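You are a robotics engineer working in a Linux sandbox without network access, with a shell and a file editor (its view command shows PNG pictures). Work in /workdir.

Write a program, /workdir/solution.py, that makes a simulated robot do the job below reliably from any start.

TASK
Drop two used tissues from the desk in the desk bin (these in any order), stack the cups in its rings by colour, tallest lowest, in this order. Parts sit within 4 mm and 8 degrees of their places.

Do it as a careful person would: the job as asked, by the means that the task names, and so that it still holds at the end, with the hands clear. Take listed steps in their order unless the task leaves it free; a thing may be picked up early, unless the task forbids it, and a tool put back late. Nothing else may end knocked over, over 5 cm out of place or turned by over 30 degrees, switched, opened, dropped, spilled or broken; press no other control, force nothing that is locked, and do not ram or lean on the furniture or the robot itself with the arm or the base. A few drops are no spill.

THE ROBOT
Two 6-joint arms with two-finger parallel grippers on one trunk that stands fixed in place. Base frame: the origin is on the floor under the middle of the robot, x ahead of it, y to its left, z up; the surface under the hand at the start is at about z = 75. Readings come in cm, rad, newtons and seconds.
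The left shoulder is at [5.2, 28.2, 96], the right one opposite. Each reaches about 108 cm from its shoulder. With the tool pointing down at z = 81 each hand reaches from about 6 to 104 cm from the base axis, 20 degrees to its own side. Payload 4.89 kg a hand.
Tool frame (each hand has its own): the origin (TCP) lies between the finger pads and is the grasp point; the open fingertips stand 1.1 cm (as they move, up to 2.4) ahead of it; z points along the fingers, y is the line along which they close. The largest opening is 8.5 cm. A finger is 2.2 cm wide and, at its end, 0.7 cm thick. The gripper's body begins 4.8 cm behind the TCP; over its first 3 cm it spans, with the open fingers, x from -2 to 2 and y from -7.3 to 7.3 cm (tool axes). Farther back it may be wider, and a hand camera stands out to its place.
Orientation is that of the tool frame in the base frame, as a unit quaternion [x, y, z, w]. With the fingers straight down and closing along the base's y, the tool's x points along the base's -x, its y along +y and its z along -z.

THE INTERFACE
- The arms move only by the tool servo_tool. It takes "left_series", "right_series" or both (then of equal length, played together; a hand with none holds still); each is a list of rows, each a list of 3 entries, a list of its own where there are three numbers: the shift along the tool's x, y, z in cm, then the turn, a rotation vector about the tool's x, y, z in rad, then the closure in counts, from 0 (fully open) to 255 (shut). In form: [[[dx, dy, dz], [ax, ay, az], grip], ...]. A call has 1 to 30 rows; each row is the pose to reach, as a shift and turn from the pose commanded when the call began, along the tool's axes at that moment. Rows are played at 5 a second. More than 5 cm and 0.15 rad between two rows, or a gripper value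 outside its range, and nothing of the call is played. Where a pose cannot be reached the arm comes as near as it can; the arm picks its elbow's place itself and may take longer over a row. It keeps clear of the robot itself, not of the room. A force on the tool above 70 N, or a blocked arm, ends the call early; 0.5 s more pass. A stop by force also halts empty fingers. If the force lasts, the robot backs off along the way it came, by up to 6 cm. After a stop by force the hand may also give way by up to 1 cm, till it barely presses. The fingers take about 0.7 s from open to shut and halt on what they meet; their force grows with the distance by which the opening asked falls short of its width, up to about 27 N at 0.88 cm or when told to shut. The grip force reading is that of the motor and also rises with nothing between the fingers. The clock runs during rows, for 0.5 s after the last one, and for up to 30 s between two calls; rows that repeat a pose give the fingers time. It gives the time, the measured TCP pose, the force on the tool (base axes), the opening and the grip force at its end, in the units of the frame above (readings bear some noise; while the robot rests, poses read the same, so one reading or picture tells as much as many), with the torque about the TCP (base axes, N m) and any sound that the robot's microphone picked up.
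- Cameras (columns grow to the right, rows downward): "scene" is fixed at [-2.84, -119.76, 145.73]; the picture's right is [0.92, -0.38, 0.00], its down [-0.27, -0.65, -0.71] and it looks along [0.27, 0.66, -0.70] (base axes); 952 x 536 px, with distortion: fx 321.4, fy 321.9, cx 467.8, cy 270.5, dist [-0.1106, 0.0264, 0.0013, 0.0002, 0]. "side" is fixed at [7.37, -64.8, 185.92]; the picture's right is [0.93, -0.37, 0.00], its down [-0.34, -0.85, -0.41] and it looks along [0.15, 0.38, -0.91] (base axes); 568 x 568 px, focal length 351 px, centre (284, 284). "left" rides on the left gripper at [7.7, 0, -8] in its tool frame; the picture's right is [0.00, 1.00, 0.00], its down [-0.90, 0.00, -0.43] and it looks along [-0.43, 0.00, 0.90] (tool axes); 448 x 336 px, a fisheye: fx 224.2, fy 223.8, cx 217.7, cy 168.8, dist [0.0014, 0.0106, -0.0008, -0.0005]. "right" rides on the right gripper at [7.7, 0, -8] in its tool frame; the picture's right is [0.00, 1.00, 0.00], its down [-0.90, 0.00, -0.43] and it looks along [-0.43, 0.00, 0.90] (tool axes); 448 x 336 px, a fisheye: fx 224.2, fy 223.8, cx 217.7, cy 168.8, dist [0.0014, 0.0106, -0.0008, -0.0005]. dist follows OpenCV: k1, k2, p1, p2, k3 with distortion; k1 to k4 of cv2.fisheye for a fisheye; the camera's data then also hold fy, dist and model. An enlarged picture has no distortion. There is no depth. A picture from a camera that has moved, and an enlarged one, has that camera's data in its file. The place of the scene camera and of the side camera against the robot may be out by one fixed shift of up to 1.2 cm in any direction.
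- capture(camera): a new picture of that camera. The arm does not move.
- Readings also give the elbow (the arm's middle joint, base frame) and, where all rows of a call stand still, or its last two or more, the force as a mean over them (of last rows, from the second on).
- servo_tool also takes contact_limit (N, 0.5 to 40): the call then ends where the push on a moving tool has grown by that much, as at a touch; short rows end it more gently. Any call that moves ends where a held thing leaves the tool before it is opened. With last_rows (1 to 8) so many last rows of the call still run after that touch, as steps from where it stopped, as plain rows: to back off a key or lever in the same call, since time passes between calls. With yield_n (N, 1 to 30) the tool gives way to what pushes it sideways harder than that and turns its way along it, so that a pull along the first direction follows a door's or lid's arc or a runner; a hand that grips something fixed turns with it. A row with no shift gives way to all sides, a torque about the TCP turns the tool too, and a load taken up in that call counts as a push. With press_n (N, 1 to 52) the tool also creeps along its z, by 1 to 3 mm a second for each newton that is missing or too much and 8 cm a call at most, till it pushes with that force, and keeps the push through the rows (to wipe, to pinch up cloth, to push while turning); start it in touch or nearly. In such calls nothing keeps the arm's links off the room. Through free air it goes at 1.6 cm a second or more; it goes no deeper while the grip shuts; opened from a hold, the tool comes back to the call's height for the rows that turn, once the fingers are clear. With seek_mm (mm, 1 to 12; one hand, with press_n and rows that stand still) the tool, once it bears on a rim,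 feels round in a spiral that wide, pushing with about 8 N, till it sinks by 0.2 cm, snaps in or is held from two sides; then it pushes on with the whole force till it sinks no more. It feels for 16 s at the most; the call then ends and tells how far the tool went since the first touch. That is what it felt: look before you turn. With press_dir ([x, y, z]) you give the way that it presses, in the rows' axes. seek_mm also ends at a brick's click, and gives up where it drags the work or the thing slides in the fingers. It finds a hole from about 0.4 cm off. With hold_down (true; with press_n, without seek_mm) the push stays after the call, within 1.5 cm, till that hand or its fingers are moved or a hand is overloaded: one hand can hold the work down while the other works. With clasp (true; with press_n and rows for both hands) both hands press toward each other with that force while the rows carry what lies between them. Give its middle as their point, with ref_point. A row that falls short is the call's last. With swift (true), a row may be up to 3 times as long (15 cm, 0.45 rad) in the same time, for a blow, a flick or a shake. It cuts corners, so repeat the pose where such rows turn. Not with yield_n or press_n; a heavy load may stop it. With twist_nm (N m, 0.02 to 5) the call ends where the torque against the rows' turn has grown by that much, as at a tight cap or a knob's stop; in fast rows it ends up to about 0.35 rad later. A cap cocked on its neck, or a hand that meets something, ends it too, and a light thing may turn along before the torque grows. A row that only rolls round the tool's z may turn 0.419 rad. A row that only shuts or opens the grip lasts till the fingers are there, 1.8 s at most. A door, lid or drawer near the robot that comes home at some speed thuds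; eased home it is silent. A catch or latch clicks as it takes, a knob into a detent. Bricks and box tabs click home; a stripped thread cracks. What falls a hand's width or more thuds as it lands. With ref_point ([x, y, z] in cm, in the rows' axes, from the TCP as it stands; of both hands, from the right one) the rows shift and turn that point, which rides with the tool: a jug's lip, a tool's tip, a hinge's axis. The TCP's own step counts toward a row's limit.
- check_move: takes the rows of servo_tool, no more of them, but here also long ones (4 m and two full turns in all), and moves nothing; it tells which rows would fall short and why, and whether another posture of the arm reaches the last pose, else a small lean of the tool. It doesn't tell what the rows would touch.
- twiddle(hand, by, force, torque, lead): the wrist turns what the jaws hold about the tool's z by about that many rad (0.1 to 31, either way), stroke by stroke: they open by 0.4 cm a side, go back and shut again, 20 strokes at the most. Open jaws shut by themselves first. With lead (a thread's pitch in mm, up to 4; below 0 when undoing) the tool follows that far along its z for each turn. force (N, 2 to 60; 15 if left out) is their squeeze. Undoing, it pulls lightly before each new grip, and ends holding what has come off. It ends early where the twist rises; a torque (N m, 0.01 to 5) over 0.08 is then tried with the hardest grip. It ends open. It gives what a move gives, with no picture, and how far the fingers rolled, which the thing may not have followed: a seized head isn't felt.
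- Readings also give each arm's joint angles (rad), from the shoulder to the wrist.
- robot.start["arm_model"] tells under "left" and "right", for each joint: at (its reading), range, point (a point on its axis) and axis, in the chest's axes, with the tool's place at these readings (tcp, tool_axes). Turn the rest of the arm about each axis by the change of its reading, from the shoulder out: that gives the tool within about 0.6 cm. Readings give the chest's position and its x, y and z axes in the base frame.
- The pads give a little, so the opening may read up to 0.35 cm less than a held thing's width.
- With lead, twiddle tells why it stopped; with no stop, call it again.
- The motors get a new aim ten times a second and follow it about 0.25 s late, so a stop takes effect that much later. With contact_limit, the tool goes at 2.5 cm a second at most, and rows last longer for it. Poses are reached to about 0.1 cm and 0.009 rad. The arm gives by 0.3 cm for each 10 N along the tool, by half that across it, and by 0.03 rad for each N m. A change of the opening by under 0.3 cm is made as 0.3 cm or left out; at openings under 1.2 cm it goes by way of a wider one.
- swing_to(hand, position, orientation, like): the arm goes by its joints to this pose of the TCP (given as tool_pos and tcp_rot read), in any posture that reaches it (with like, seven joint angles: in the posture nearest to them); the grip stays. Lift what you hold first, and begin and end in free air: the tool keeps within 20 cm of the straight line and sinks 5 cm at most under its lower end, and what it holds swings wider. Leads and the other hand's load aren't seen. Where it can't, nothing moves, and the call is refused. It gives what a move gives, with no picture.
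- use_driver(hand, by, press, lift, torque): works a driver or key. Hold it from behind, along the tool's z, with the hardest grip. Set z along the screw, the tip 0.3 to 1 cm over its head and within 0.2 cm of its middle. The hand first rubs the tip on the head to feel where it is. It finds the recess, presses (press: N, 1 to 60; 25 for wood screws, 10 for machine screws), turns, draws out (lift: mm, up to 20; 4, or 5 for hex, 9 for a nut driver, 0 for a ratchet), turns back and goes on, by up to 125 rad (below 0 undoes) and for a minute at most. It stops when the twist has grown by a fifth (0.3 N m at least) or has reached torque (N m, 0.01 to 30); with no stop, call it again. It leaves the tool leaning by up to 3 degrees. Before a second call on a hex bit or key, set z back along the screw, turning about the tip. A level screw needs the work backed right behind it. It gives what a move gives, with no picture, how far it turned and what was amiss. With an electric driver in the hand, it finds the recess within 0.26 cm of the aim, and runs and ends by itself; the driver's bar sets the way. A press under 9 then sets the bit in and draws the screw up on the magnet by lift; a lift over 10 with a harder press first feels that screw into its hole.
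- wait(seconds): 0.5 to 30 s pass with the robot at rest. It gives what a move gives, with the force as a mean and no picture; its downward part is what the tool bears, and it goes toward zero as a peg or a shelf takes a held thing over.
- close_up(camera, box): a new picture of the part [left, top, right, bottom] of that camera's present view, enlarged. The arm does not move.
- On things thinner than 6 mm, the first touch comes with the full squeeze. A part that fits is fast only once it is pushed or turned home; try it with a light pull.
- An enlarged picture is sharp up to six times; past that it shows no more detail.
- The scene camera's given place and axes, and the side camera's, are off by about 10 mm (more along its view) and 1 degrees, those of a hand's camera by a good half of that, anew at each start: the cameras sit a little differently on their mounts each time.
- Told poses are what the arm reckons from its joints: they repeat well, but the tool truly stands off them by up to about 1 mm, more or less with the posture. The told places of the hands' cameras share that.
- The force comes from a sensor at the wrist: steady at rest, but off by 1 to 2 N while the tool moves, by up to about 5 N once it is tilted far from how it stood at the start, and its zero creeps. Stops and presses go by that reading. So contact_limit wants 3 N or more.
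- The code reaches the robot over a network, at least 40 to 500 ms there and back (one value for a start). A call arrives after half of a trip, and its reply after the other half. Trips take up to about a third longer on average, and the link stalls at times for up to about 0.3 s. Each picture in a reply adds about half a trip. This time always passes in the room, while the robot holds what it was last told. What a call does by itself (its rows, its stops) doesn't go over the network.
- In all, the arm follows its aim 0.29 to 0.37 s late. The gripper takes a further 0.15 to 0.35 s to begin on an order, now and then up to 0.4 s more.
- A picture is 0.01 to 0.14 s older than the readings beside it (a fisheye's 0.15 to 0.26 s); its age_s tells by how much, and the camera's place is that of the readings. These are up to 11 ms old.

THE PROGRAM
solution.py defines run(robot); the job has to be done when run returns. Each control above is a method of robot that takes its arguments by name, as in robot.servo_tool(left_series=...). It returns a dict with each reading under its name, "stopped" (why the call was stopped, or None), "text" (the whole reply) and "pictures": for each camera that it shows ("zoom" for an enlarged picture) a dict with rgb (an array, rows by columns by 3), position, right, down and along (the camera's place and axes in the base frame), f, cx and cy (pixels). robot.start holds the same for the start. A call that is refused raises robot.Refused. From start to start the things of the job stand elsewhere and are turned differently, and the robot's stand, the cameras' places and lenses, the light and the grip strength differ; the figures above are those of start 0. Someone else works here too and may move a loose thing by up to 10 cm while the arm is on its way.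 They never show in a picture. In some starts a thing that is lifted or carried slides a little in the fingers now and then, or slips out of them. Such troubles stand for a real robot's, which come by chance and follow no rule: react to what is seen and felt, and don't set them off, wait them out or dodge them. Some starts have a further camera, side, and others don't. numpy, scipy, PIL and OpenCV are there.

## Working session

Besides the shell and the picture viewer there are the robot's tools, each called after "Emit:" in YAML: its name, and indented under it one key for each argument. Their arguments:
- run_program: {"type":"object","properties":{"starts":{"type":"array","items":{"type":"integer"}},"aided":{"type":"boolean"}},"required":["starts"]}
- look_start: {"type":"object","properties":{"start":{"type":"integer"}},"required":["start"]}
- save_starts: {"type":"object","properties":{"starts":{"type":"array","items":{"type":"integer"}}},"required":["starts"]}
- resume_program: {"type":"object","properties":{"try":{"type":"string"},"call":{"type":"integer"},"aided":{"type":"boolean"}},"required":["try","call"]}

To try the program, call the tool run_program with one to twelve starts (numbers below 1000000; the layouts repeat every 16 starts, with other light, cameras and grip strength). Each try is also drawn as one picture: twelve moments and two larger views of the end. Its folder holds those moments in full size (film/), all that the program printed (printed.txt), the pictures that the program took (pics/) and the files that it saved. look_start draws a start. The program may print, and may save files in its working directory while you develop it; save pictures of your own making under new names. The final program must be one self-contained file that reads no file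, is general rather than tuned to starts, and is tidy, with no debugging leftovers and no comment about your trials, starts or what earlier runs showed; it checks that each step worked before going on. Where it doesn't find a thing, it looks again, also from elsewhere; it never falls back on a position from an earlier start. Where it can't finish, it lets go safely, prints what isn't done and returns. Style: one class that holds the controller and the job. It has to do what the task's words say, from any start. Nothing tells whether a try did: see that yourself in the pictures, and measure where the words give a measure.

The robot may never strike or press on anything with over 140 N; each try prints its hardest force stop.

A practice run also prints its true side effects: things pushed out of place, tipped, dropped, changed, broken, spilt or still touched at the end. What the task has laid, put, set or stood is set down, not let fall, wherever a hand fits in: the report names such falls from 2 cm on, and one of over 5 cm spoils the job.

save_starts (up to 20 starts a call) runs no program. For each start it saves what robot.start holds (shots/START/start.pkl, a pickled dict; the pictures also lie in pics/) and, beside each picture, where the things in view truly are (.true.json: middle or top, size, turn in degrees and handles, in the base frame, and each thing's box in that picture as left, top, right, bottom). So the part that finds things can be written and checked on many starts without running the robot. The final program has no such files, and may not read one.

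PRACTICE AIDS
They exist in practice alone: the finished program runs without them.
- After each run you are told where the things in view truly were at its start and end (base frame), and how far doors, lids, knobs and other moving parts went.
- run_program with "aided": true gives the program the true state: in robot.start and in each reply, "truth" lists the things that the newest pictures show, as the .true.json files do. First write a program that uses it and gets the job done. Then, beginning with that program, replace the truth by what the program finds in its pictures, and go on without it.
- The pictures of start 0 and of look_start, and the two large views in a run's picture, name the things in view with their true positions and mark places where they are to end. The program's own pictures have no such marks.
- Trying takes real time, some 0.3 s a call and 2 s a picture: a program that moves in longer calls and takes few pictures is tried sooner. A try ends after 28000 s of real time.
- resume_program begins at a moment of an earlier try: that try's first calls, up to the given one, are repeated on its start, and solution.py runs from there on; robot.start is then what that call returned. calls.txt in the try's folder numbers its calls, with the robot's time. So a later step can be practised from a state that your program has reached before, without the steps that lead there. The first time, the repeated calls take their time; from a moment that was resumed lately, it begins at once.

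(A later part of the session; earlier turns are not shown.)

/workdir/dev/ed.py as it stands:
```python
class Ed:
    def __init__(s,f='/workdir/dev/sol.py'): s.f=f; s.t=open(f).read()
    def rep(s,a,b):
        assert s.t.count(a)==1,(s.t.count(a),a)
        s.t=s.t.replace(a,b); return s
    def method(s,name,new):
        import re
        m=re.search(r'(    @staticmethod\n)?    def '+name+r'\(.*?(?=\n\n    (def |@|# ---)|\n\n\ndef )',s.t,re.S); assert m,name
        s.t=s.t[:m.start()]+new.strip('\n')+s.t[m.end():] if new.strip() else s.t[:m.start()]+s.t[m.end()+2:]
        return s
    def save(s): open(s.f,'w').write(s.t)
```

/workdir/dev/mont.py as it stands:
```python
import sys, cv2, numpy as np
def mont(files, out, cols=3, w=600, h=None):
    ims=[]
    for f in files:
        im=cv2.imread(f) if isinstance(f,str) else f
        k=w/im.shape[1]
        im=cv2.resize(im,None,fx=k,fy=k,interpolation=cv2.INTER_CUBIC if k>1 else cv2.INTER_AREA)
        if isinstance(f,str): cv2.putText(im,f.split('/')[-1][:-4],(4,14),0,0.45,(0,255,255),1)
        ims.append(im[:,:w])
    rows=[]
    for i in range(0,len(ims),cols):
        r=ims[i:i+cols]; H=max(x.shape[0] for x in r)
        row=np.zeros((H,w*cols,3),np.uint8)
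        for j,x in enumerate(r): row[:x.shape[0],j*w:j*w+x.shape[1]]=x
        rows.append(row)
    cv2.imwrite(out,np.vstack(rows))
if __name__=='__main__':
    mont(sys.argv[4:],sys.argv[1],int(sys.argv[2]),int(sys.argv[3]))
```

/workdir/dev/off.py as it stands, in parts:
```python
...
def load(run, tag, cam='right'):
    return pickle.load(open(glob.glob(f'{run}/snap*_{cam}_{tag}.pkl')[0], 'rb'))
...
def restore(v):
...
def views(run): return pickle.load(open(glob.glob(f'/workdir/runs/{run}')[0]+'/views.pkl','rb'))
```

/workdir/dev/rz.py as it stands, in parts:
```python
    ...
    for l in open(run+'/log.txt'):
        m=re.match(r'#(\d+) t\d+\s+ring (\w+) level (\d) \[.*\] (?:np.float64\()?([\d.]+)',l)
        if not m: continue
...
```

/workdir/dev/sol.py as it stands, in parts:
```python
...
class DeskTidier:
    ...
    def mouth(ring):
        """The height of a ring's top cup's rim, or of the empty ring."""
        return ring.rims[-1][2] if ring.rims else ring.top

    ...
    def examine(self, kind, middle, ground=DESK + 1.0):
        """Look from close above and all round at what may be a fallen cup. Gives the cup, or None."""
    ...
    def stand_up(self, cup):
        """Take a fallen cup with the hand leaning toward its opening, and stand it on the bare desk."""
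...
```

```bash
cd /workdir; sed -n 726,968p dev/sol.py; grep -v "  held\|bin err\|give\|  aim\|mount\|desk " runs/042_start57/log.txt | sed 's/np.float64//g; s/  */ /g' | cut -c1-150 | awk '/^#4[4-9]|^#5[0-5]/' | head -30
```

```text
    # ------------------------------------------------------------------ cups that have fallen over

    def silhouette(self, view, cup, margin=0.0):
        """The mask of a cup in a view, grown by a margin."""
        kind, spokes = cup.kind, self.spokes(cup.axis, 20)
        points = np.vstack([cup.centre + margin * cup.axis + spokes * (kind.radius + margin),
                            cup.centre - (kind.height + margin) * cup.axis + spokes * (kind.foot + margin)])
        hull = cv2.convexHull(np.round(self.project(view, points) * 16).astype(np.int32))
        return cv2.fillConvexPoly(np.zeros(view.rgb.shape[:2], np.uint8), hull, 1, cv2.LINE_8, 4)

    def stray_colour(self, view, kind):
        """Where a view has the colour of a kind of cup; faint off the desk and on known cups and rings."""
        image = cv2.morphologyEx(self.is_cup(view.tint, kind).astype(np.float32), cv2.MORPH_CLOSE,
                                 np.ones((5, 5)))
        corners = np.r_[self.front, self.right.edge, DESK] + DESK_SIZE * np.array([(0, 0, 0), (1, 0, 0),
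                                                                                   (1, 1, 0), (0, 1, 0)])
        border = np.vstack([np.linspace(a, b, 30) for a, b in zip(corners, np.roll(corners, 1, 0))])
        image *= cv2.fillPoly(np.full_like(image, 0.4), [self.project(view, border).astype(np.int32)], 1.0)
        stacks = [Record(centre=np.r_[ring.centre, top], axis=UP,
                         kind=Record(radius=ring.radius, foot=ring.radius, height=top - PLATE_TOP))
                  for ring in self.rings for top in [self.mouth(ring)]
                  if ring.rims or (ring.colour == kind.colour and not ring.blocked)]
        for cup in self.cups + stacks:
            image[self.silhouette(view, cup, 0.3) > 0] *= 0.4
        return image

    def fit_fallen(self, sights, kind, middle):
        """Fit the outline of a cup to (view, colour image) pairs: lying on the desk, or upside down on it.

        With several views, it may also lie on top of something.
        """
        def cup_at(xy, heading, tilt=np.arctan2(kind.height, kind.radius + 0.1 - kind.foot), rise=0.0):
            axis = np.array([np.sin(tilt) * np.cos(heading), np.sin(tilt) * np.sin(heading), np.cos(tilt)])
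            centre = np.r_[xy + axis[:2] * kind.height / 2, DESK + (kind.radius + 0.1) * np.sin(tilt) + rise]
            return Record(kind=kind, axis=axis, centre=centre, middle=xy, heading=heading, fallen=True)

        def lying(x):
            return cup_at(x[:2], x[2] / 5)

        def upturned(x):
            return cup_at(x[:2], np.arctan2(x[3], x[2]), np.pi - min(np.hypot(*x[2:]) / 10, 0.45))

        def propped(x):
            return cup_at(x[:2], x[2] / 5, rise=np.clip(x[3], 0, 9))

        def contrast(cup):
            masks = [[self.silhouette(view, cup, margin) for margin in (0.05, 1.0)] for view, _ in sights]
            return np.mean([cv2.mean(image, inner)[0] - cv2.mean(image, outer - inner)[0]
                            for (_, image), (inner, outer) in zip(sights, masks)])

        guesses = [(lying, [5 * heading]) for heading in QUARTERS] + [(upturned, [0, 0])]
        guesses += [(propped, [5 * heading, 3]) for heading in QUARTERS if sights[1:]]
        fits = []
        for model, rest in guesses:
            x = np.r_[middle, rest]
            for size in (1.5, 0.5):
                simplex = x + np.vstack([0 * x, size * np.eye(len(x))])
                x = minimize(lambda x: -contrast(model(x)), x, method='Nelder-Mead',
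                             options=dict(initial_simplex=simplex, xatol=size / 10, fatol=0.01)).x
            fits.append(Record(support=contrast(model(x)) - 0.03 * (model is propped), **vars(model(x))))
        return max(fits, key=lambda fit: fit.support)

    def find_leaning(self, views, kind, around, ground):
        """The leaning cup with its foot near a height whose rim shows best in some views, or None."""
        known = [cup.centre for cup in self.cups] + [rim for ring in self.rings for rim in ring.rims]
        axes = [np.cos(tilt) * UP + np.sin(tilt) * spoke for tilt in np.arange(0.1, 1.2, 0.2)
                for spoke in self.spokes(UP, int(4 + 26 * np.sin(tilt)))]
        rims = []
        for view, axis in product(views, axes):
            z = ground + kind.height * axis[2] + kind.foot * np.hypot(*axis[:2])
            centre = np.r_[around + 0.65 * kind.height * axis[:2], z]
            sight = self.camera(view)[0] - centre
            if sight @ axis < 0.55 * np.linalg.norm(sight):
                continue
            for rim in self.find_rims(view, kind, centre, 3.5, z - 2.5, z + 2.5, axis):
                if rim.axis[2] > 0.3 and all(np.linalg.norm(rim.centre - point) > 1.0 for point in known):
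                    guess = [(rim.centre, rim.axis)]
                    again = [self.best_rim(other, guess, kind.radius, 0.0) for other in views]
                    rims.append((sum(fit.support for fit in again if fit), rim))
        if not rims:
            return None
        rim = max(rims, key=lambda pair: pair[0])[1]
        return Record(kind=kind, fallen=True, middle=(rim.centre - rim.axis * kind.height / 2)[:2],
                      heading=np.arctan2(rim.axis[1], rim.axis[0]), **vars(rim))

    def spot_fallen(self, view, kind):
        """What looks like a fallen cup of a kind in an overview, the likeliest first."""
        image = self.stray_colour(view, kind)
        points = self.grid(view.arm.pose, (30, 34), 0.5, DESK + 3)
        flat = np.nan_to_num(self.sample(view, image, points))
        blob = cv2.GaussianBlur(flat, (0, 0), 3.5) - cv2.GaussianBlur(flat, (0, 0), 10)
        peaks = (blob == cv2.dilate(blob, np.ones((15, 15)))) & (blob > 0.22)
        spots = [point for point in points[peaks][np.argsort(-blob[peaks])]
                 if self.inset(point, WORK_DEPTH + 8) > -2
                 and (kind is COFFEE or not self.over_box(self.at_level(view, point, BOX_TOP), -1.0))]
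        cups = [self.fit_fallen([(view, image)], kind, spot[:2]) for spot in spots[:4]]
        return sorted((cup for cup in cups if cup.support > 0.45), key=lambda cup: -cup.support)

    def examine(self, kind, middle, ground=DESK + 1.0):
        """Look from close above and all round at what may be a fallen cup. Gives the cup, or None."""
        views = []
        for shift in ((0.0, 0.0), (-6.0, 11.0), (11.0, 0.0), (-6.0, -11.0)):
            over = np.maximum(middle + shift, (26.0, -np.inf))
            self.travel(self.right, self.overhead(over, max(TRAVEL + 2, ground + 20), 0.0))
            views.append(self.look(self.right))
            self.note_standing(views[-1])
            if kind not in self.missing():
                return None
        return self.measure_fallen(views, kind, middle, ground)

    def measure_fallen(self, views, kind, middle, ground):
        """From close views: a leaning cup whose rim shows, else one that lies or is upturned, or None."""
        flat = self.fit_fallen([(view, self.stray_colour(view, kind)) for view in views], kind, middle)
        return self.find_leaning(views, kind, middle, ground) or (flat if flat.support > 0.58 else None)

    def rim_of(self, view, cup):
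        """A cup's rim near where it was, or None. A standing cup's is level unless it clearly tilts."""
        if cup.fallen:
            return self.fit_circle(view, cup.centre, cup.axis, cup.kind.radius)
        rim = self.best_rim(view, [(cup.centre, cup.axis)], cup.kind.radius, 0.0)
        if rim and rim.axis[2] < np.cos(0.06):
            return rim
        return self.fit_circle(view, cup.centre, UP, cup.kind.radius)

    def bare_spot(self, view):
        """The roomiest patch of bare desk that the right hand reaches with ease, or None."""
        points = self.grid((max(self.front + 25, 49), self.right.edge + 33), (10, 22), 0.5, DESK)
        wood = self.is_wood(self.sample(view, view.tint, points)).astype(np.uint8)
        points = points[cv2.erode(cv2.medianBlur(wood, 3), np.ones((13, 13))) > 0][::5]
        room = [min(gap, self.inset(point) + 2, 4 - self.overreach(self.right, np.r_[point, 0, 0, 0]))
                for point, gap in zip(points, self.beside(points, self.posts()).min(1))]
        return points[np.argmax(room), :2] if room else None

    # ------------------------------------------------------------------ the tissues

    def find_tissues(self, view):
        """The middles of the pale, creased patches in the work area outside the box, the widest first."""
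        pitch = 0.25
        points = self.grid(view.arm.pose, (32, 45), pitch, DESK + 1.5)
        tint = np.nan_to_num(self.sample(view, view.tint, points))
        mask = cv2.morphologyEx(self.is_tissue(tint).astype(np.uint8), cv2.MORPH_CLOSE, np.ones((3, 3)))
        room = cv2.distanceTransform(np.pad(mask, 1), cv2.DIST_L2, 5)[1:-1, 1:-1] * pitch
        inner = (room > 0.7) + 1e-6
        fine, coarse = (cv2.GaussianBlur(tint[..., 2] * inner, (0, 0), sigma)
                        / cv2.GaussianBlur(inner, (0, 0), sigma) for sigma in (1, 4))
        tissues = []
        while room.max() > 2.6:
            peak = np.unravel_index(room.argmax(), room.shape)
            point, radius = points[peak], room[peak]
            distance = np.linalg.norm(points - point, axis=2)
            room[distance < radius + 4.5] = 0
            if (np.median(abs(fine - coarse)[distance < radius - 0.7]) > 0.022 and self.inset(point) > 1
                    and not self.over_box(self.at_level(view, point, BOX_TOP))):
                tissues.append(point[:2])
        return tissues

    def over_box(self, point, margin=0.0):
        way = point[:2] - self.bin.centre
        cos, sin = np.cos(self.bin.yaw), np.sin(self.bin.yaw)
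        return max(abs(way @ (cos, sin)), abs(way @ (-sin, cos))) < BOX_HALF + margin

    def holds_tissue(self):
        """Whether tissue hangs round the left fingertips."""
        arm, view = self.left, self.look(self.left)
        patch = self.grid((1.5, 0), (1.0, 1.0), 0.2, 3.0) @ arm.axes.T + arm.pose[:3]
        return self.is_tissue(self.sample(view, view.tint, patch)).mean() > 0.4

    def pinch_pose(self, spot):
        """The lowest pose with room to pinch at a spot: on the desk, on a ring or on the box's wall."""
        for ground in (DESK, RINGS[0]['top'], BOX_TOP + 0.3):
            poses = [np.r_[spot, ground + 2.6 + 0.7 * abs(lean), yaw, 0, lean]
                     for lean in LEANS[:3] for yaw in self.yaws(self.left, spot)]
            pose = self.choose(self.left, poses, (8.5, 4.0), wanted=3.0)
            if pose is not None:
                return pose
        raise RuntimeError('there is no room to take a tissue')

    def pick_tissue(self, spot):
        """Pinch up the tissue near a spot, following it if it is moved meanwhile."""
        arm = self.left
        self.grip(arm, 0)
        for _ in range(4):
            pose = self.pinch_pose(spot)
            if not self.travel(arm, self.at_height(pose, 96.0)):
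                raise RuntimeError('the left hand does not get over a tissue')
            near = [p for p in self.find_tissues(self.look(arm)) if np.linalg.norm(p - spot) < 13]
            if not near:
                raise RuntimeError('a tissue is no longer where it was')
            spot = min(near, key=lambda p: np.linalg.norm(p - spot))
            if np.linalg.norm(spot - pose[:2]) < 2.0:
                break
        else:
            raise RuntimeError('a tissue does not lie still')
        self.move(arm, self.at_height(pose, max(BOX_TOP, pose[2]) + 3.5), step=2.0)
        view = self.look(arm)
        if self.is_tissue(self.sample(view, view.tint, self.grid(pose, 2.0, 0.3, DESK + 1.5))).mean() < 0.6:
            raise RuntimeError('a tissue is no longer under the hand')
        self.move(arm, pose, **GENTLY)
        self.grip(arm, 255, rows=5)
        self.move(arm, self.at_height(pose, TRAVEL), step=2.0)
        if not self.holds_tissue():
            raise RuntimeError('the fingers did not get the tissue')

    def drop_tissue(self, shift):
        """Lower the held tissue into the box, shift cm from its middle, and let it go."""
        arm = self.left
        self.travel(arm, self.overhead(self.bin.centre, TRAVEL + 6, 0.0))
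        box = self.find_box(self.look(arm), self.bin.centre, 12.0)
        if box is not None:
            turned = (box.yaw - self.bin.yaw + np.pi / 4) % (np.pi / 2) - np.pi / 4
            self.place_bin(box.centre, self.bin.yaw + turned)
        pose = np.r_[self.bin.centre + (0, shift), BOX_TOP - 1.0, 0, 0, 0]
        if not self.travel(arm, self.at_height(pose, TRAVEL)):
            raise RuntimeError('the left hand does not get over the bin')
        if not self.holds_tissue():
            raise RuntimeError('the tissue slipped out of the fingers')
        self.move(arm, self.at_height(pose, BOX_TOP + 5), step=1.5)
        self.move(arm, pose, **GENTLY)
        self.grip(arm, 60, rows=5)
        self.rise(arm)

    def clear_tissue(self):
        """Drop one more tissue in the bin. Tells whether none was left on the desk."""
        arm = self.left
        if not self.checked:
            self.find_bin(arm, TISSUE_VANTAGES)
            self.checked = True
        for vantage in TISSUE_VANTAGES[:1 if self.dropped >= 2 else None]:
            tissues = self.find_tissues(self.overview(arm, vantage))
            if tissues:
                self.pick_tissue(tissues[self.setbacks // 2 % len(tissues)])
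                self.drop_tissue(1.5 if self.dropped else -1.5)
                self.dropped += 1
                return False
        return True

    def free_left(self):
        """After a setback: lift the open hand clear."""
        self.grip(self.left, 0, rows=4)
        self.rise(self.left)

    # ------------------------------------------------------------------ the cups
#51 t104 ring white level 0 [ 0.02 -0.02] []
#53 t106 ring brown level 0 [-0.01 -0.03] []
#55 t111 spot tall cup [([72.0, -1.6], 0.67), ([53.8, -27.2], 0.62)] [([53.4, -23.9, 78.1], 85)]
#450 t930 pose [ 56.6 -14. 80.1] [49. -0. 48.] gap 3.31
#464 t959 ring white level 2 [-0.2 -0.06] 90.12
#466 t962 ring brown level 0 [-0. -0.03] []
#469 t966 pose [ 56.8 -13.7 80.8] [-2. 0. 0.] gap 5.32
#477 t985 TAKE coffee cup [ 56.71 -13.71 80.83]
#483 t991 pose [56.6 5. 81.7] [-12. 1. 0.] gap 0.18
#494 t1014 ring brown level 1 [-0.17 -0.08] 81.45
#497 t1018 pose [ 47.7 -26.7 81.1] [0. 0. 0.] gap 6.44
#505 t1036 TAKE coffee cup [ 47.7 -26.64 80.97]
#511 t1042 pose [56.4 4.8 83.5] [-17. -0. 0.] gap 0.89
#532 t1087 SETBACK the coffee cup does not go down into its place
#533 t1087 pose [ 47.8 -26.8 79.9] [-11. 0. 3.] gap 6.05
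#548 t1116 ring white level 2 [-0.16 -0.08] 90.14
#550 t1118 ring brown level 1 [ 0.15 -0.29] 81.38
#553 t1123 pose [ 47.6 -26.7 81.4] [0. 0. 0.] gap 6.35
```

```bash
cd /workdir; cat > /tmp/t.py <<'E'
import sys; sys.path.insert(0,'/workdir/dev')
from off import *
V=views('042_start57')
ims=[]
for v in V:
    if v['n'] in (494,550,663):
        J,w=restore(v)
        print(v['n'],v['by'],v['pose'].round(2),J.rings[1].centre,[(t['name'],t['centre'],t['tilt']) for t in v['truth'] if 'cup' in t['name']])
        ims.append(cv2.resize(w.rgb[...,::-1].astype(np.uint8),None,fx=1.2,fy=1.2))
cv2.imwrite('dev/o.png',np.hstack(ims))
E
python3 /tmp/t.py;  grep -n "DROP\|SETBACK\|STAND\|TURN\|END" runs/042_start57/log.txt | cut -c1-120 | head -40
```

```text
494 ['inspect'] [64.13  3.47 99.95 -0.2  -0.   -0.  ] [56.58  5.01] [('tall used paper cup', [52.5, 14.1, 81.8], 0), ('short used paper cup', [52.5, 14.1, 85.4], 0), ('used coffee cup', [56.4, 4.9, 79.0], 0), ('used coffee cup', [47.7, -26.7, 78.0], 0), ('used coffee cup', [40.3, -41.1, 78.0], 0)]
550 ['inspect'] [ 64.28   5.06 100.03   0.01  -0.    -0.  ] [56.58  5.01] [('tall used paper cup', [52.5, 14.1, 81.8], 0), ('short used paper cup', [52.5, 14.1, 85.4], 0), ('used coffee cup', [56.7, 4.6, 79.0], 0), ('used coffee cup', [47.7, -26.7, 78.0], 0), ('used coffee cup', [40.3, -41.1, 78.0], 0)]
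663 ['inspect'] [ 64.25   5.04 100.06  -0.     0.     0.  ] [56.58  5.01] [('tall used paper cup', [52.7, 14.0, 81.8], 0), ('short used paper cup', [52.7, 14.0, 85.5], 0), ('used coffee cup', [56.5, 4.6, 79.0], 0), ('used coffee cup', [47.7, -26.7, 78.0], 0), ('used coffee cup', [40.3, -41.1, 78.0], 0)]
11:#42 t87 DROP tall cup [ 52.87 -23.22  84.98]
12:#43 t89 SETBACK dropped on purpose
22:#73 t146 STAND UP [59.   -9.99]
23:#73 t146 TURN ROUND [59.   -9.99]
32:#108 t226 STAND UP [ 53.   -42.49]
59:#189 t397 DROP short cup [ 57.67 -17.59  84.52]
61:#190 t399 SETBACK dropped on purpose
70:#211 t436 STAND UP [ 53.   -43.49]
71:#211 t436 TURN ROUND [ 53.   -43.49]
80:#246 t518 STAND UP [ 57.   -13.99]
120:#371 t761 DROP coffee cup [ 56.42 -13.75  81.23]
121:#372 t763 SETBACK dropped on purpose
128:#392 t799 STAND UP [ 53.   -43.99]
129:#392 t799 TURN ROUND [ 53.   -43.99]
139:#429 t885 STAND UP [ 56.5  -13.99]
178:#532 t1087 SETBACK the coffee cup does not go down into its place
203:#589 t1194 SETBACK the coffee cup does not go down into its place
228:#645 t1300 SETBACK the coffee cup does not go down into its place
291:#821 t1602 END cpu 132
```

View /workdir/dev/o.png

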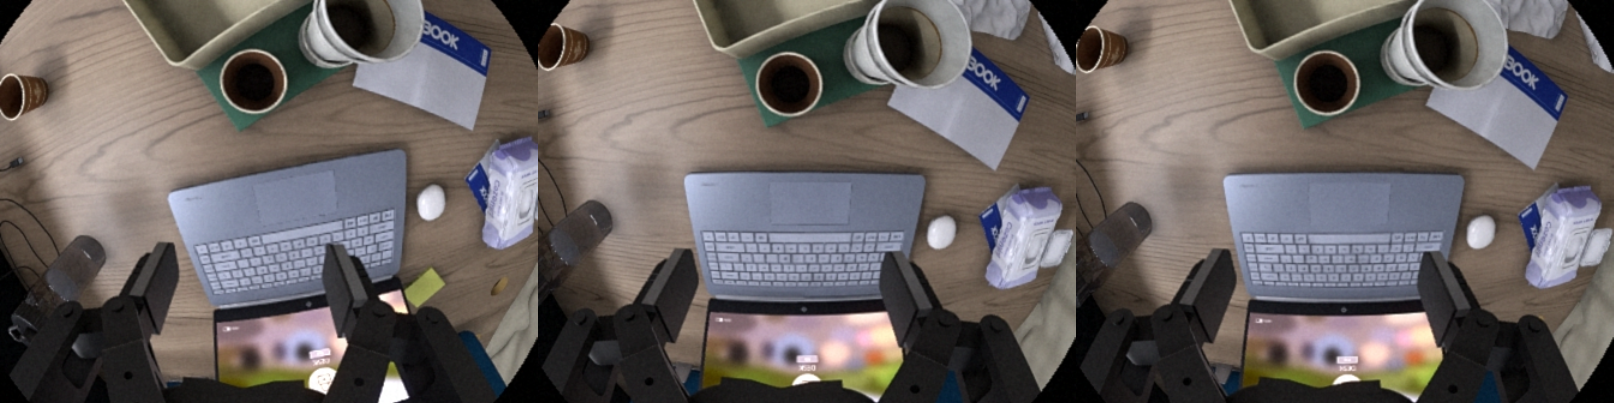

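```bash
cd /workdir; cat > /tmp/e.py <<'E'
import sys; sys.path.insert(0,'/workdir/dev')
from ed import Ed
e=Ed()
e.rep('''        for level in range(min(len(rims), len(ring.cups) - 1), max(len(rims) - 2, -1), -1):
            ring.rims = rims[:level]
            cup = self.examine(ring.cups[level], ring.centre, self.mouth(ring) - 1.5)
            if cup:
                return self.stand_up(cup)
        ring.rims = rims
''','''        try:
            for level in range(min(len(rims), len(ring.cups) - 1), max(len(rims) - 2, -1), -1):
                ring.rims = rims[:level]
                cup = self.examine(ring.cups[level], ring.centre, self.mouth(ring) - 1.5)
                if cup:
                    return self.stand_up(cup)
        finally:
            ring.rims = rims        # the next look at the ring tells which of them are left
''')
e.save()
E
python3 /tmp/e.py; python3 -c "import sys; sys.path.insert(0,'dev'); import sol"; cat solution.py; cat dev/light.py | head -30
```

```text
import sys; sys.path.insert(0,'/workdir/dev')
from wrap import Logged
def run(robot): Logged(robot).run()
import sys; sys.path.insert(0,'/workdir/dev')
from off import *
from multiprocessing import Pool
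def one(n):
    st=pickle.load(open(f'/workdir/shots/{n}/start.pkl','rb')); J=DeskTidier(Fake(st)); out=dict(n=n)
    for arm in (J.left,J.right):
        v=J.make_view(arm,st['pictures'][arm.name]); w=J.is_wood(v.tint); g=v.rgb[...,1]
        we=cv2.erode(w.astype(np.uint8),np.ones((7,7)))>0
        c=v.rgb[...,0]-v.rgb[...,1]; noise=np.std((c-cv2.GaussianBlur(c,(0,0),2))[we])
        l1=abs(cv2.Laplacian(cv2.GaussianBlur(g,(0,0),.7),-1)); l2=abs(cv2.Laplacian(cv2.GaussianBlur(g,(0,0),2),-1))
        out[arm.name]=[*arm.wood,np.median(g[we]),(v.rgb.min(2)>240).mean()*100,noise,np.percentile(l1,99)/np.percentile(l2,99),w.mean()]
    return out
if __name__=='__main__':
    ns=sorted(int(p.split('/')[-1]) for p in glob.glob('/workdir/shots/*'))
    R=Pool(4).map(one,ns); pickle.dump(R,open('/workdir/dev/light.pkl','wb'))
    names=['wood r/g','wood g/b','bright','sat%','noise','sharp','woodshare']
    for cam in ('left','right'):
        A=np.array([r[cam] for r in R]); print(cam)
        for k,nm in enumerate(names):
            o=np.argsort(A[:,k]); print(f'  {nm:9s} med {np.median(A[:,k]):.2f} low',[(ns[i],round(float(A[i,k]),2)) for i in o[:3]],'high',[(ns[i],round(float(A[i,k]),2)) for i in o[::-1][:3]])
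```

```bash
cd /workdir; python3 - <<'E'
import pickle,numpy as np
R=pickle.load(open('dev/light.pkl','rb'))
for cam in ('right','left'):
    A=np.array([r[cam] for r in R]); ns=[r['n'] for r in R]
    for k,nm in ((4,'noise'),(5,'sharp')):
        o=np.argsort(-A[:,k]); print(cam,nm,[(ns[i],round(A[i,k],1)) for i in o[:10]],'low',[(ns[i],round(A[i,k],1)) for i in o[::-1][:5]])
E
ls runs | grep "^05[01]"
```

```text
right noise [(201, np.float64(1.6)), (228, np.float64(1.6)), (13, np.float64(1.5)), (4, np.float64(1.5)), (241, np.float64(1.5)), (233, np.float64(1.5)), (244, np.float64(1.5)), (206, np.float64(1.4)), (273, np.float64(1.4)), (229, np.float64(1.4))] low [(216, np.float64(0.6)), (276, np.float64(0.6)), (252, np.float64(0.6)), (270, np.float64(0.6)), (278, np.float64(0.6))]
right sharp [(202, np.float64(5.8)), (229, np.float64(5.8)), (239, np.float64(5.8)), (230, np.float64(5.8)), (211, np.float64(5.7)), (212, np.float64(5.7)), (14, np.float64(5.6)), (259, np.float64(5.6)), (7, np.float64(5.6)), (0, np.float64(5.6))] low [(248, np.float64(2.8)), (220, np.float64(2.8)), (274, np.float64(2.9)), (287, np.float64(2.9)), (12, np.float64(2.9))]
left noise [(1, np.float64(1.5)), (239, np.float64(1.5)), (294, np.float64(1.5)), (271, np.float64(1.5)), (247, np.float64(1.5)), (229, np.float64(1.4)), (216, np.float64(1.4)), (261, np.float64(1.4)), (253, np.float64(1.4)), (255, np.float64(1.4))] low [(236, np.float64(0.6)), (252, np.float64(0.6)), (282, np.float64(0.6)), (220, np.float64(0.6)), (287, np.float64(0.6))]
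left sharp [(249, np.float64(5.8)), (11, np.float64(5.7)), (206, np.float64(5.5)), (237, np.float64(5.5)), (202, np.float64(5.4)), (0, np.float64(5.2)), (242, np.float64(5.2)), (227, np.float64(5.2)), (7, np.float64(5.2)), (298, np.float64(5.1))] low [(201, np.float64(2.6)), (212, np.float64(2.8)), (213, np.float64(2.8)), (218, np.float64(2.8)), (6, np.float64(2.9))]
050_start201
050_start216
050_start224
050_start233
050_start248
050_start251
050_start263
050_start269
050_start283
050_start296
051_start228
051_start239
051_start242
051_start254
051_start261
051_start268
051_start274
051_start280
```

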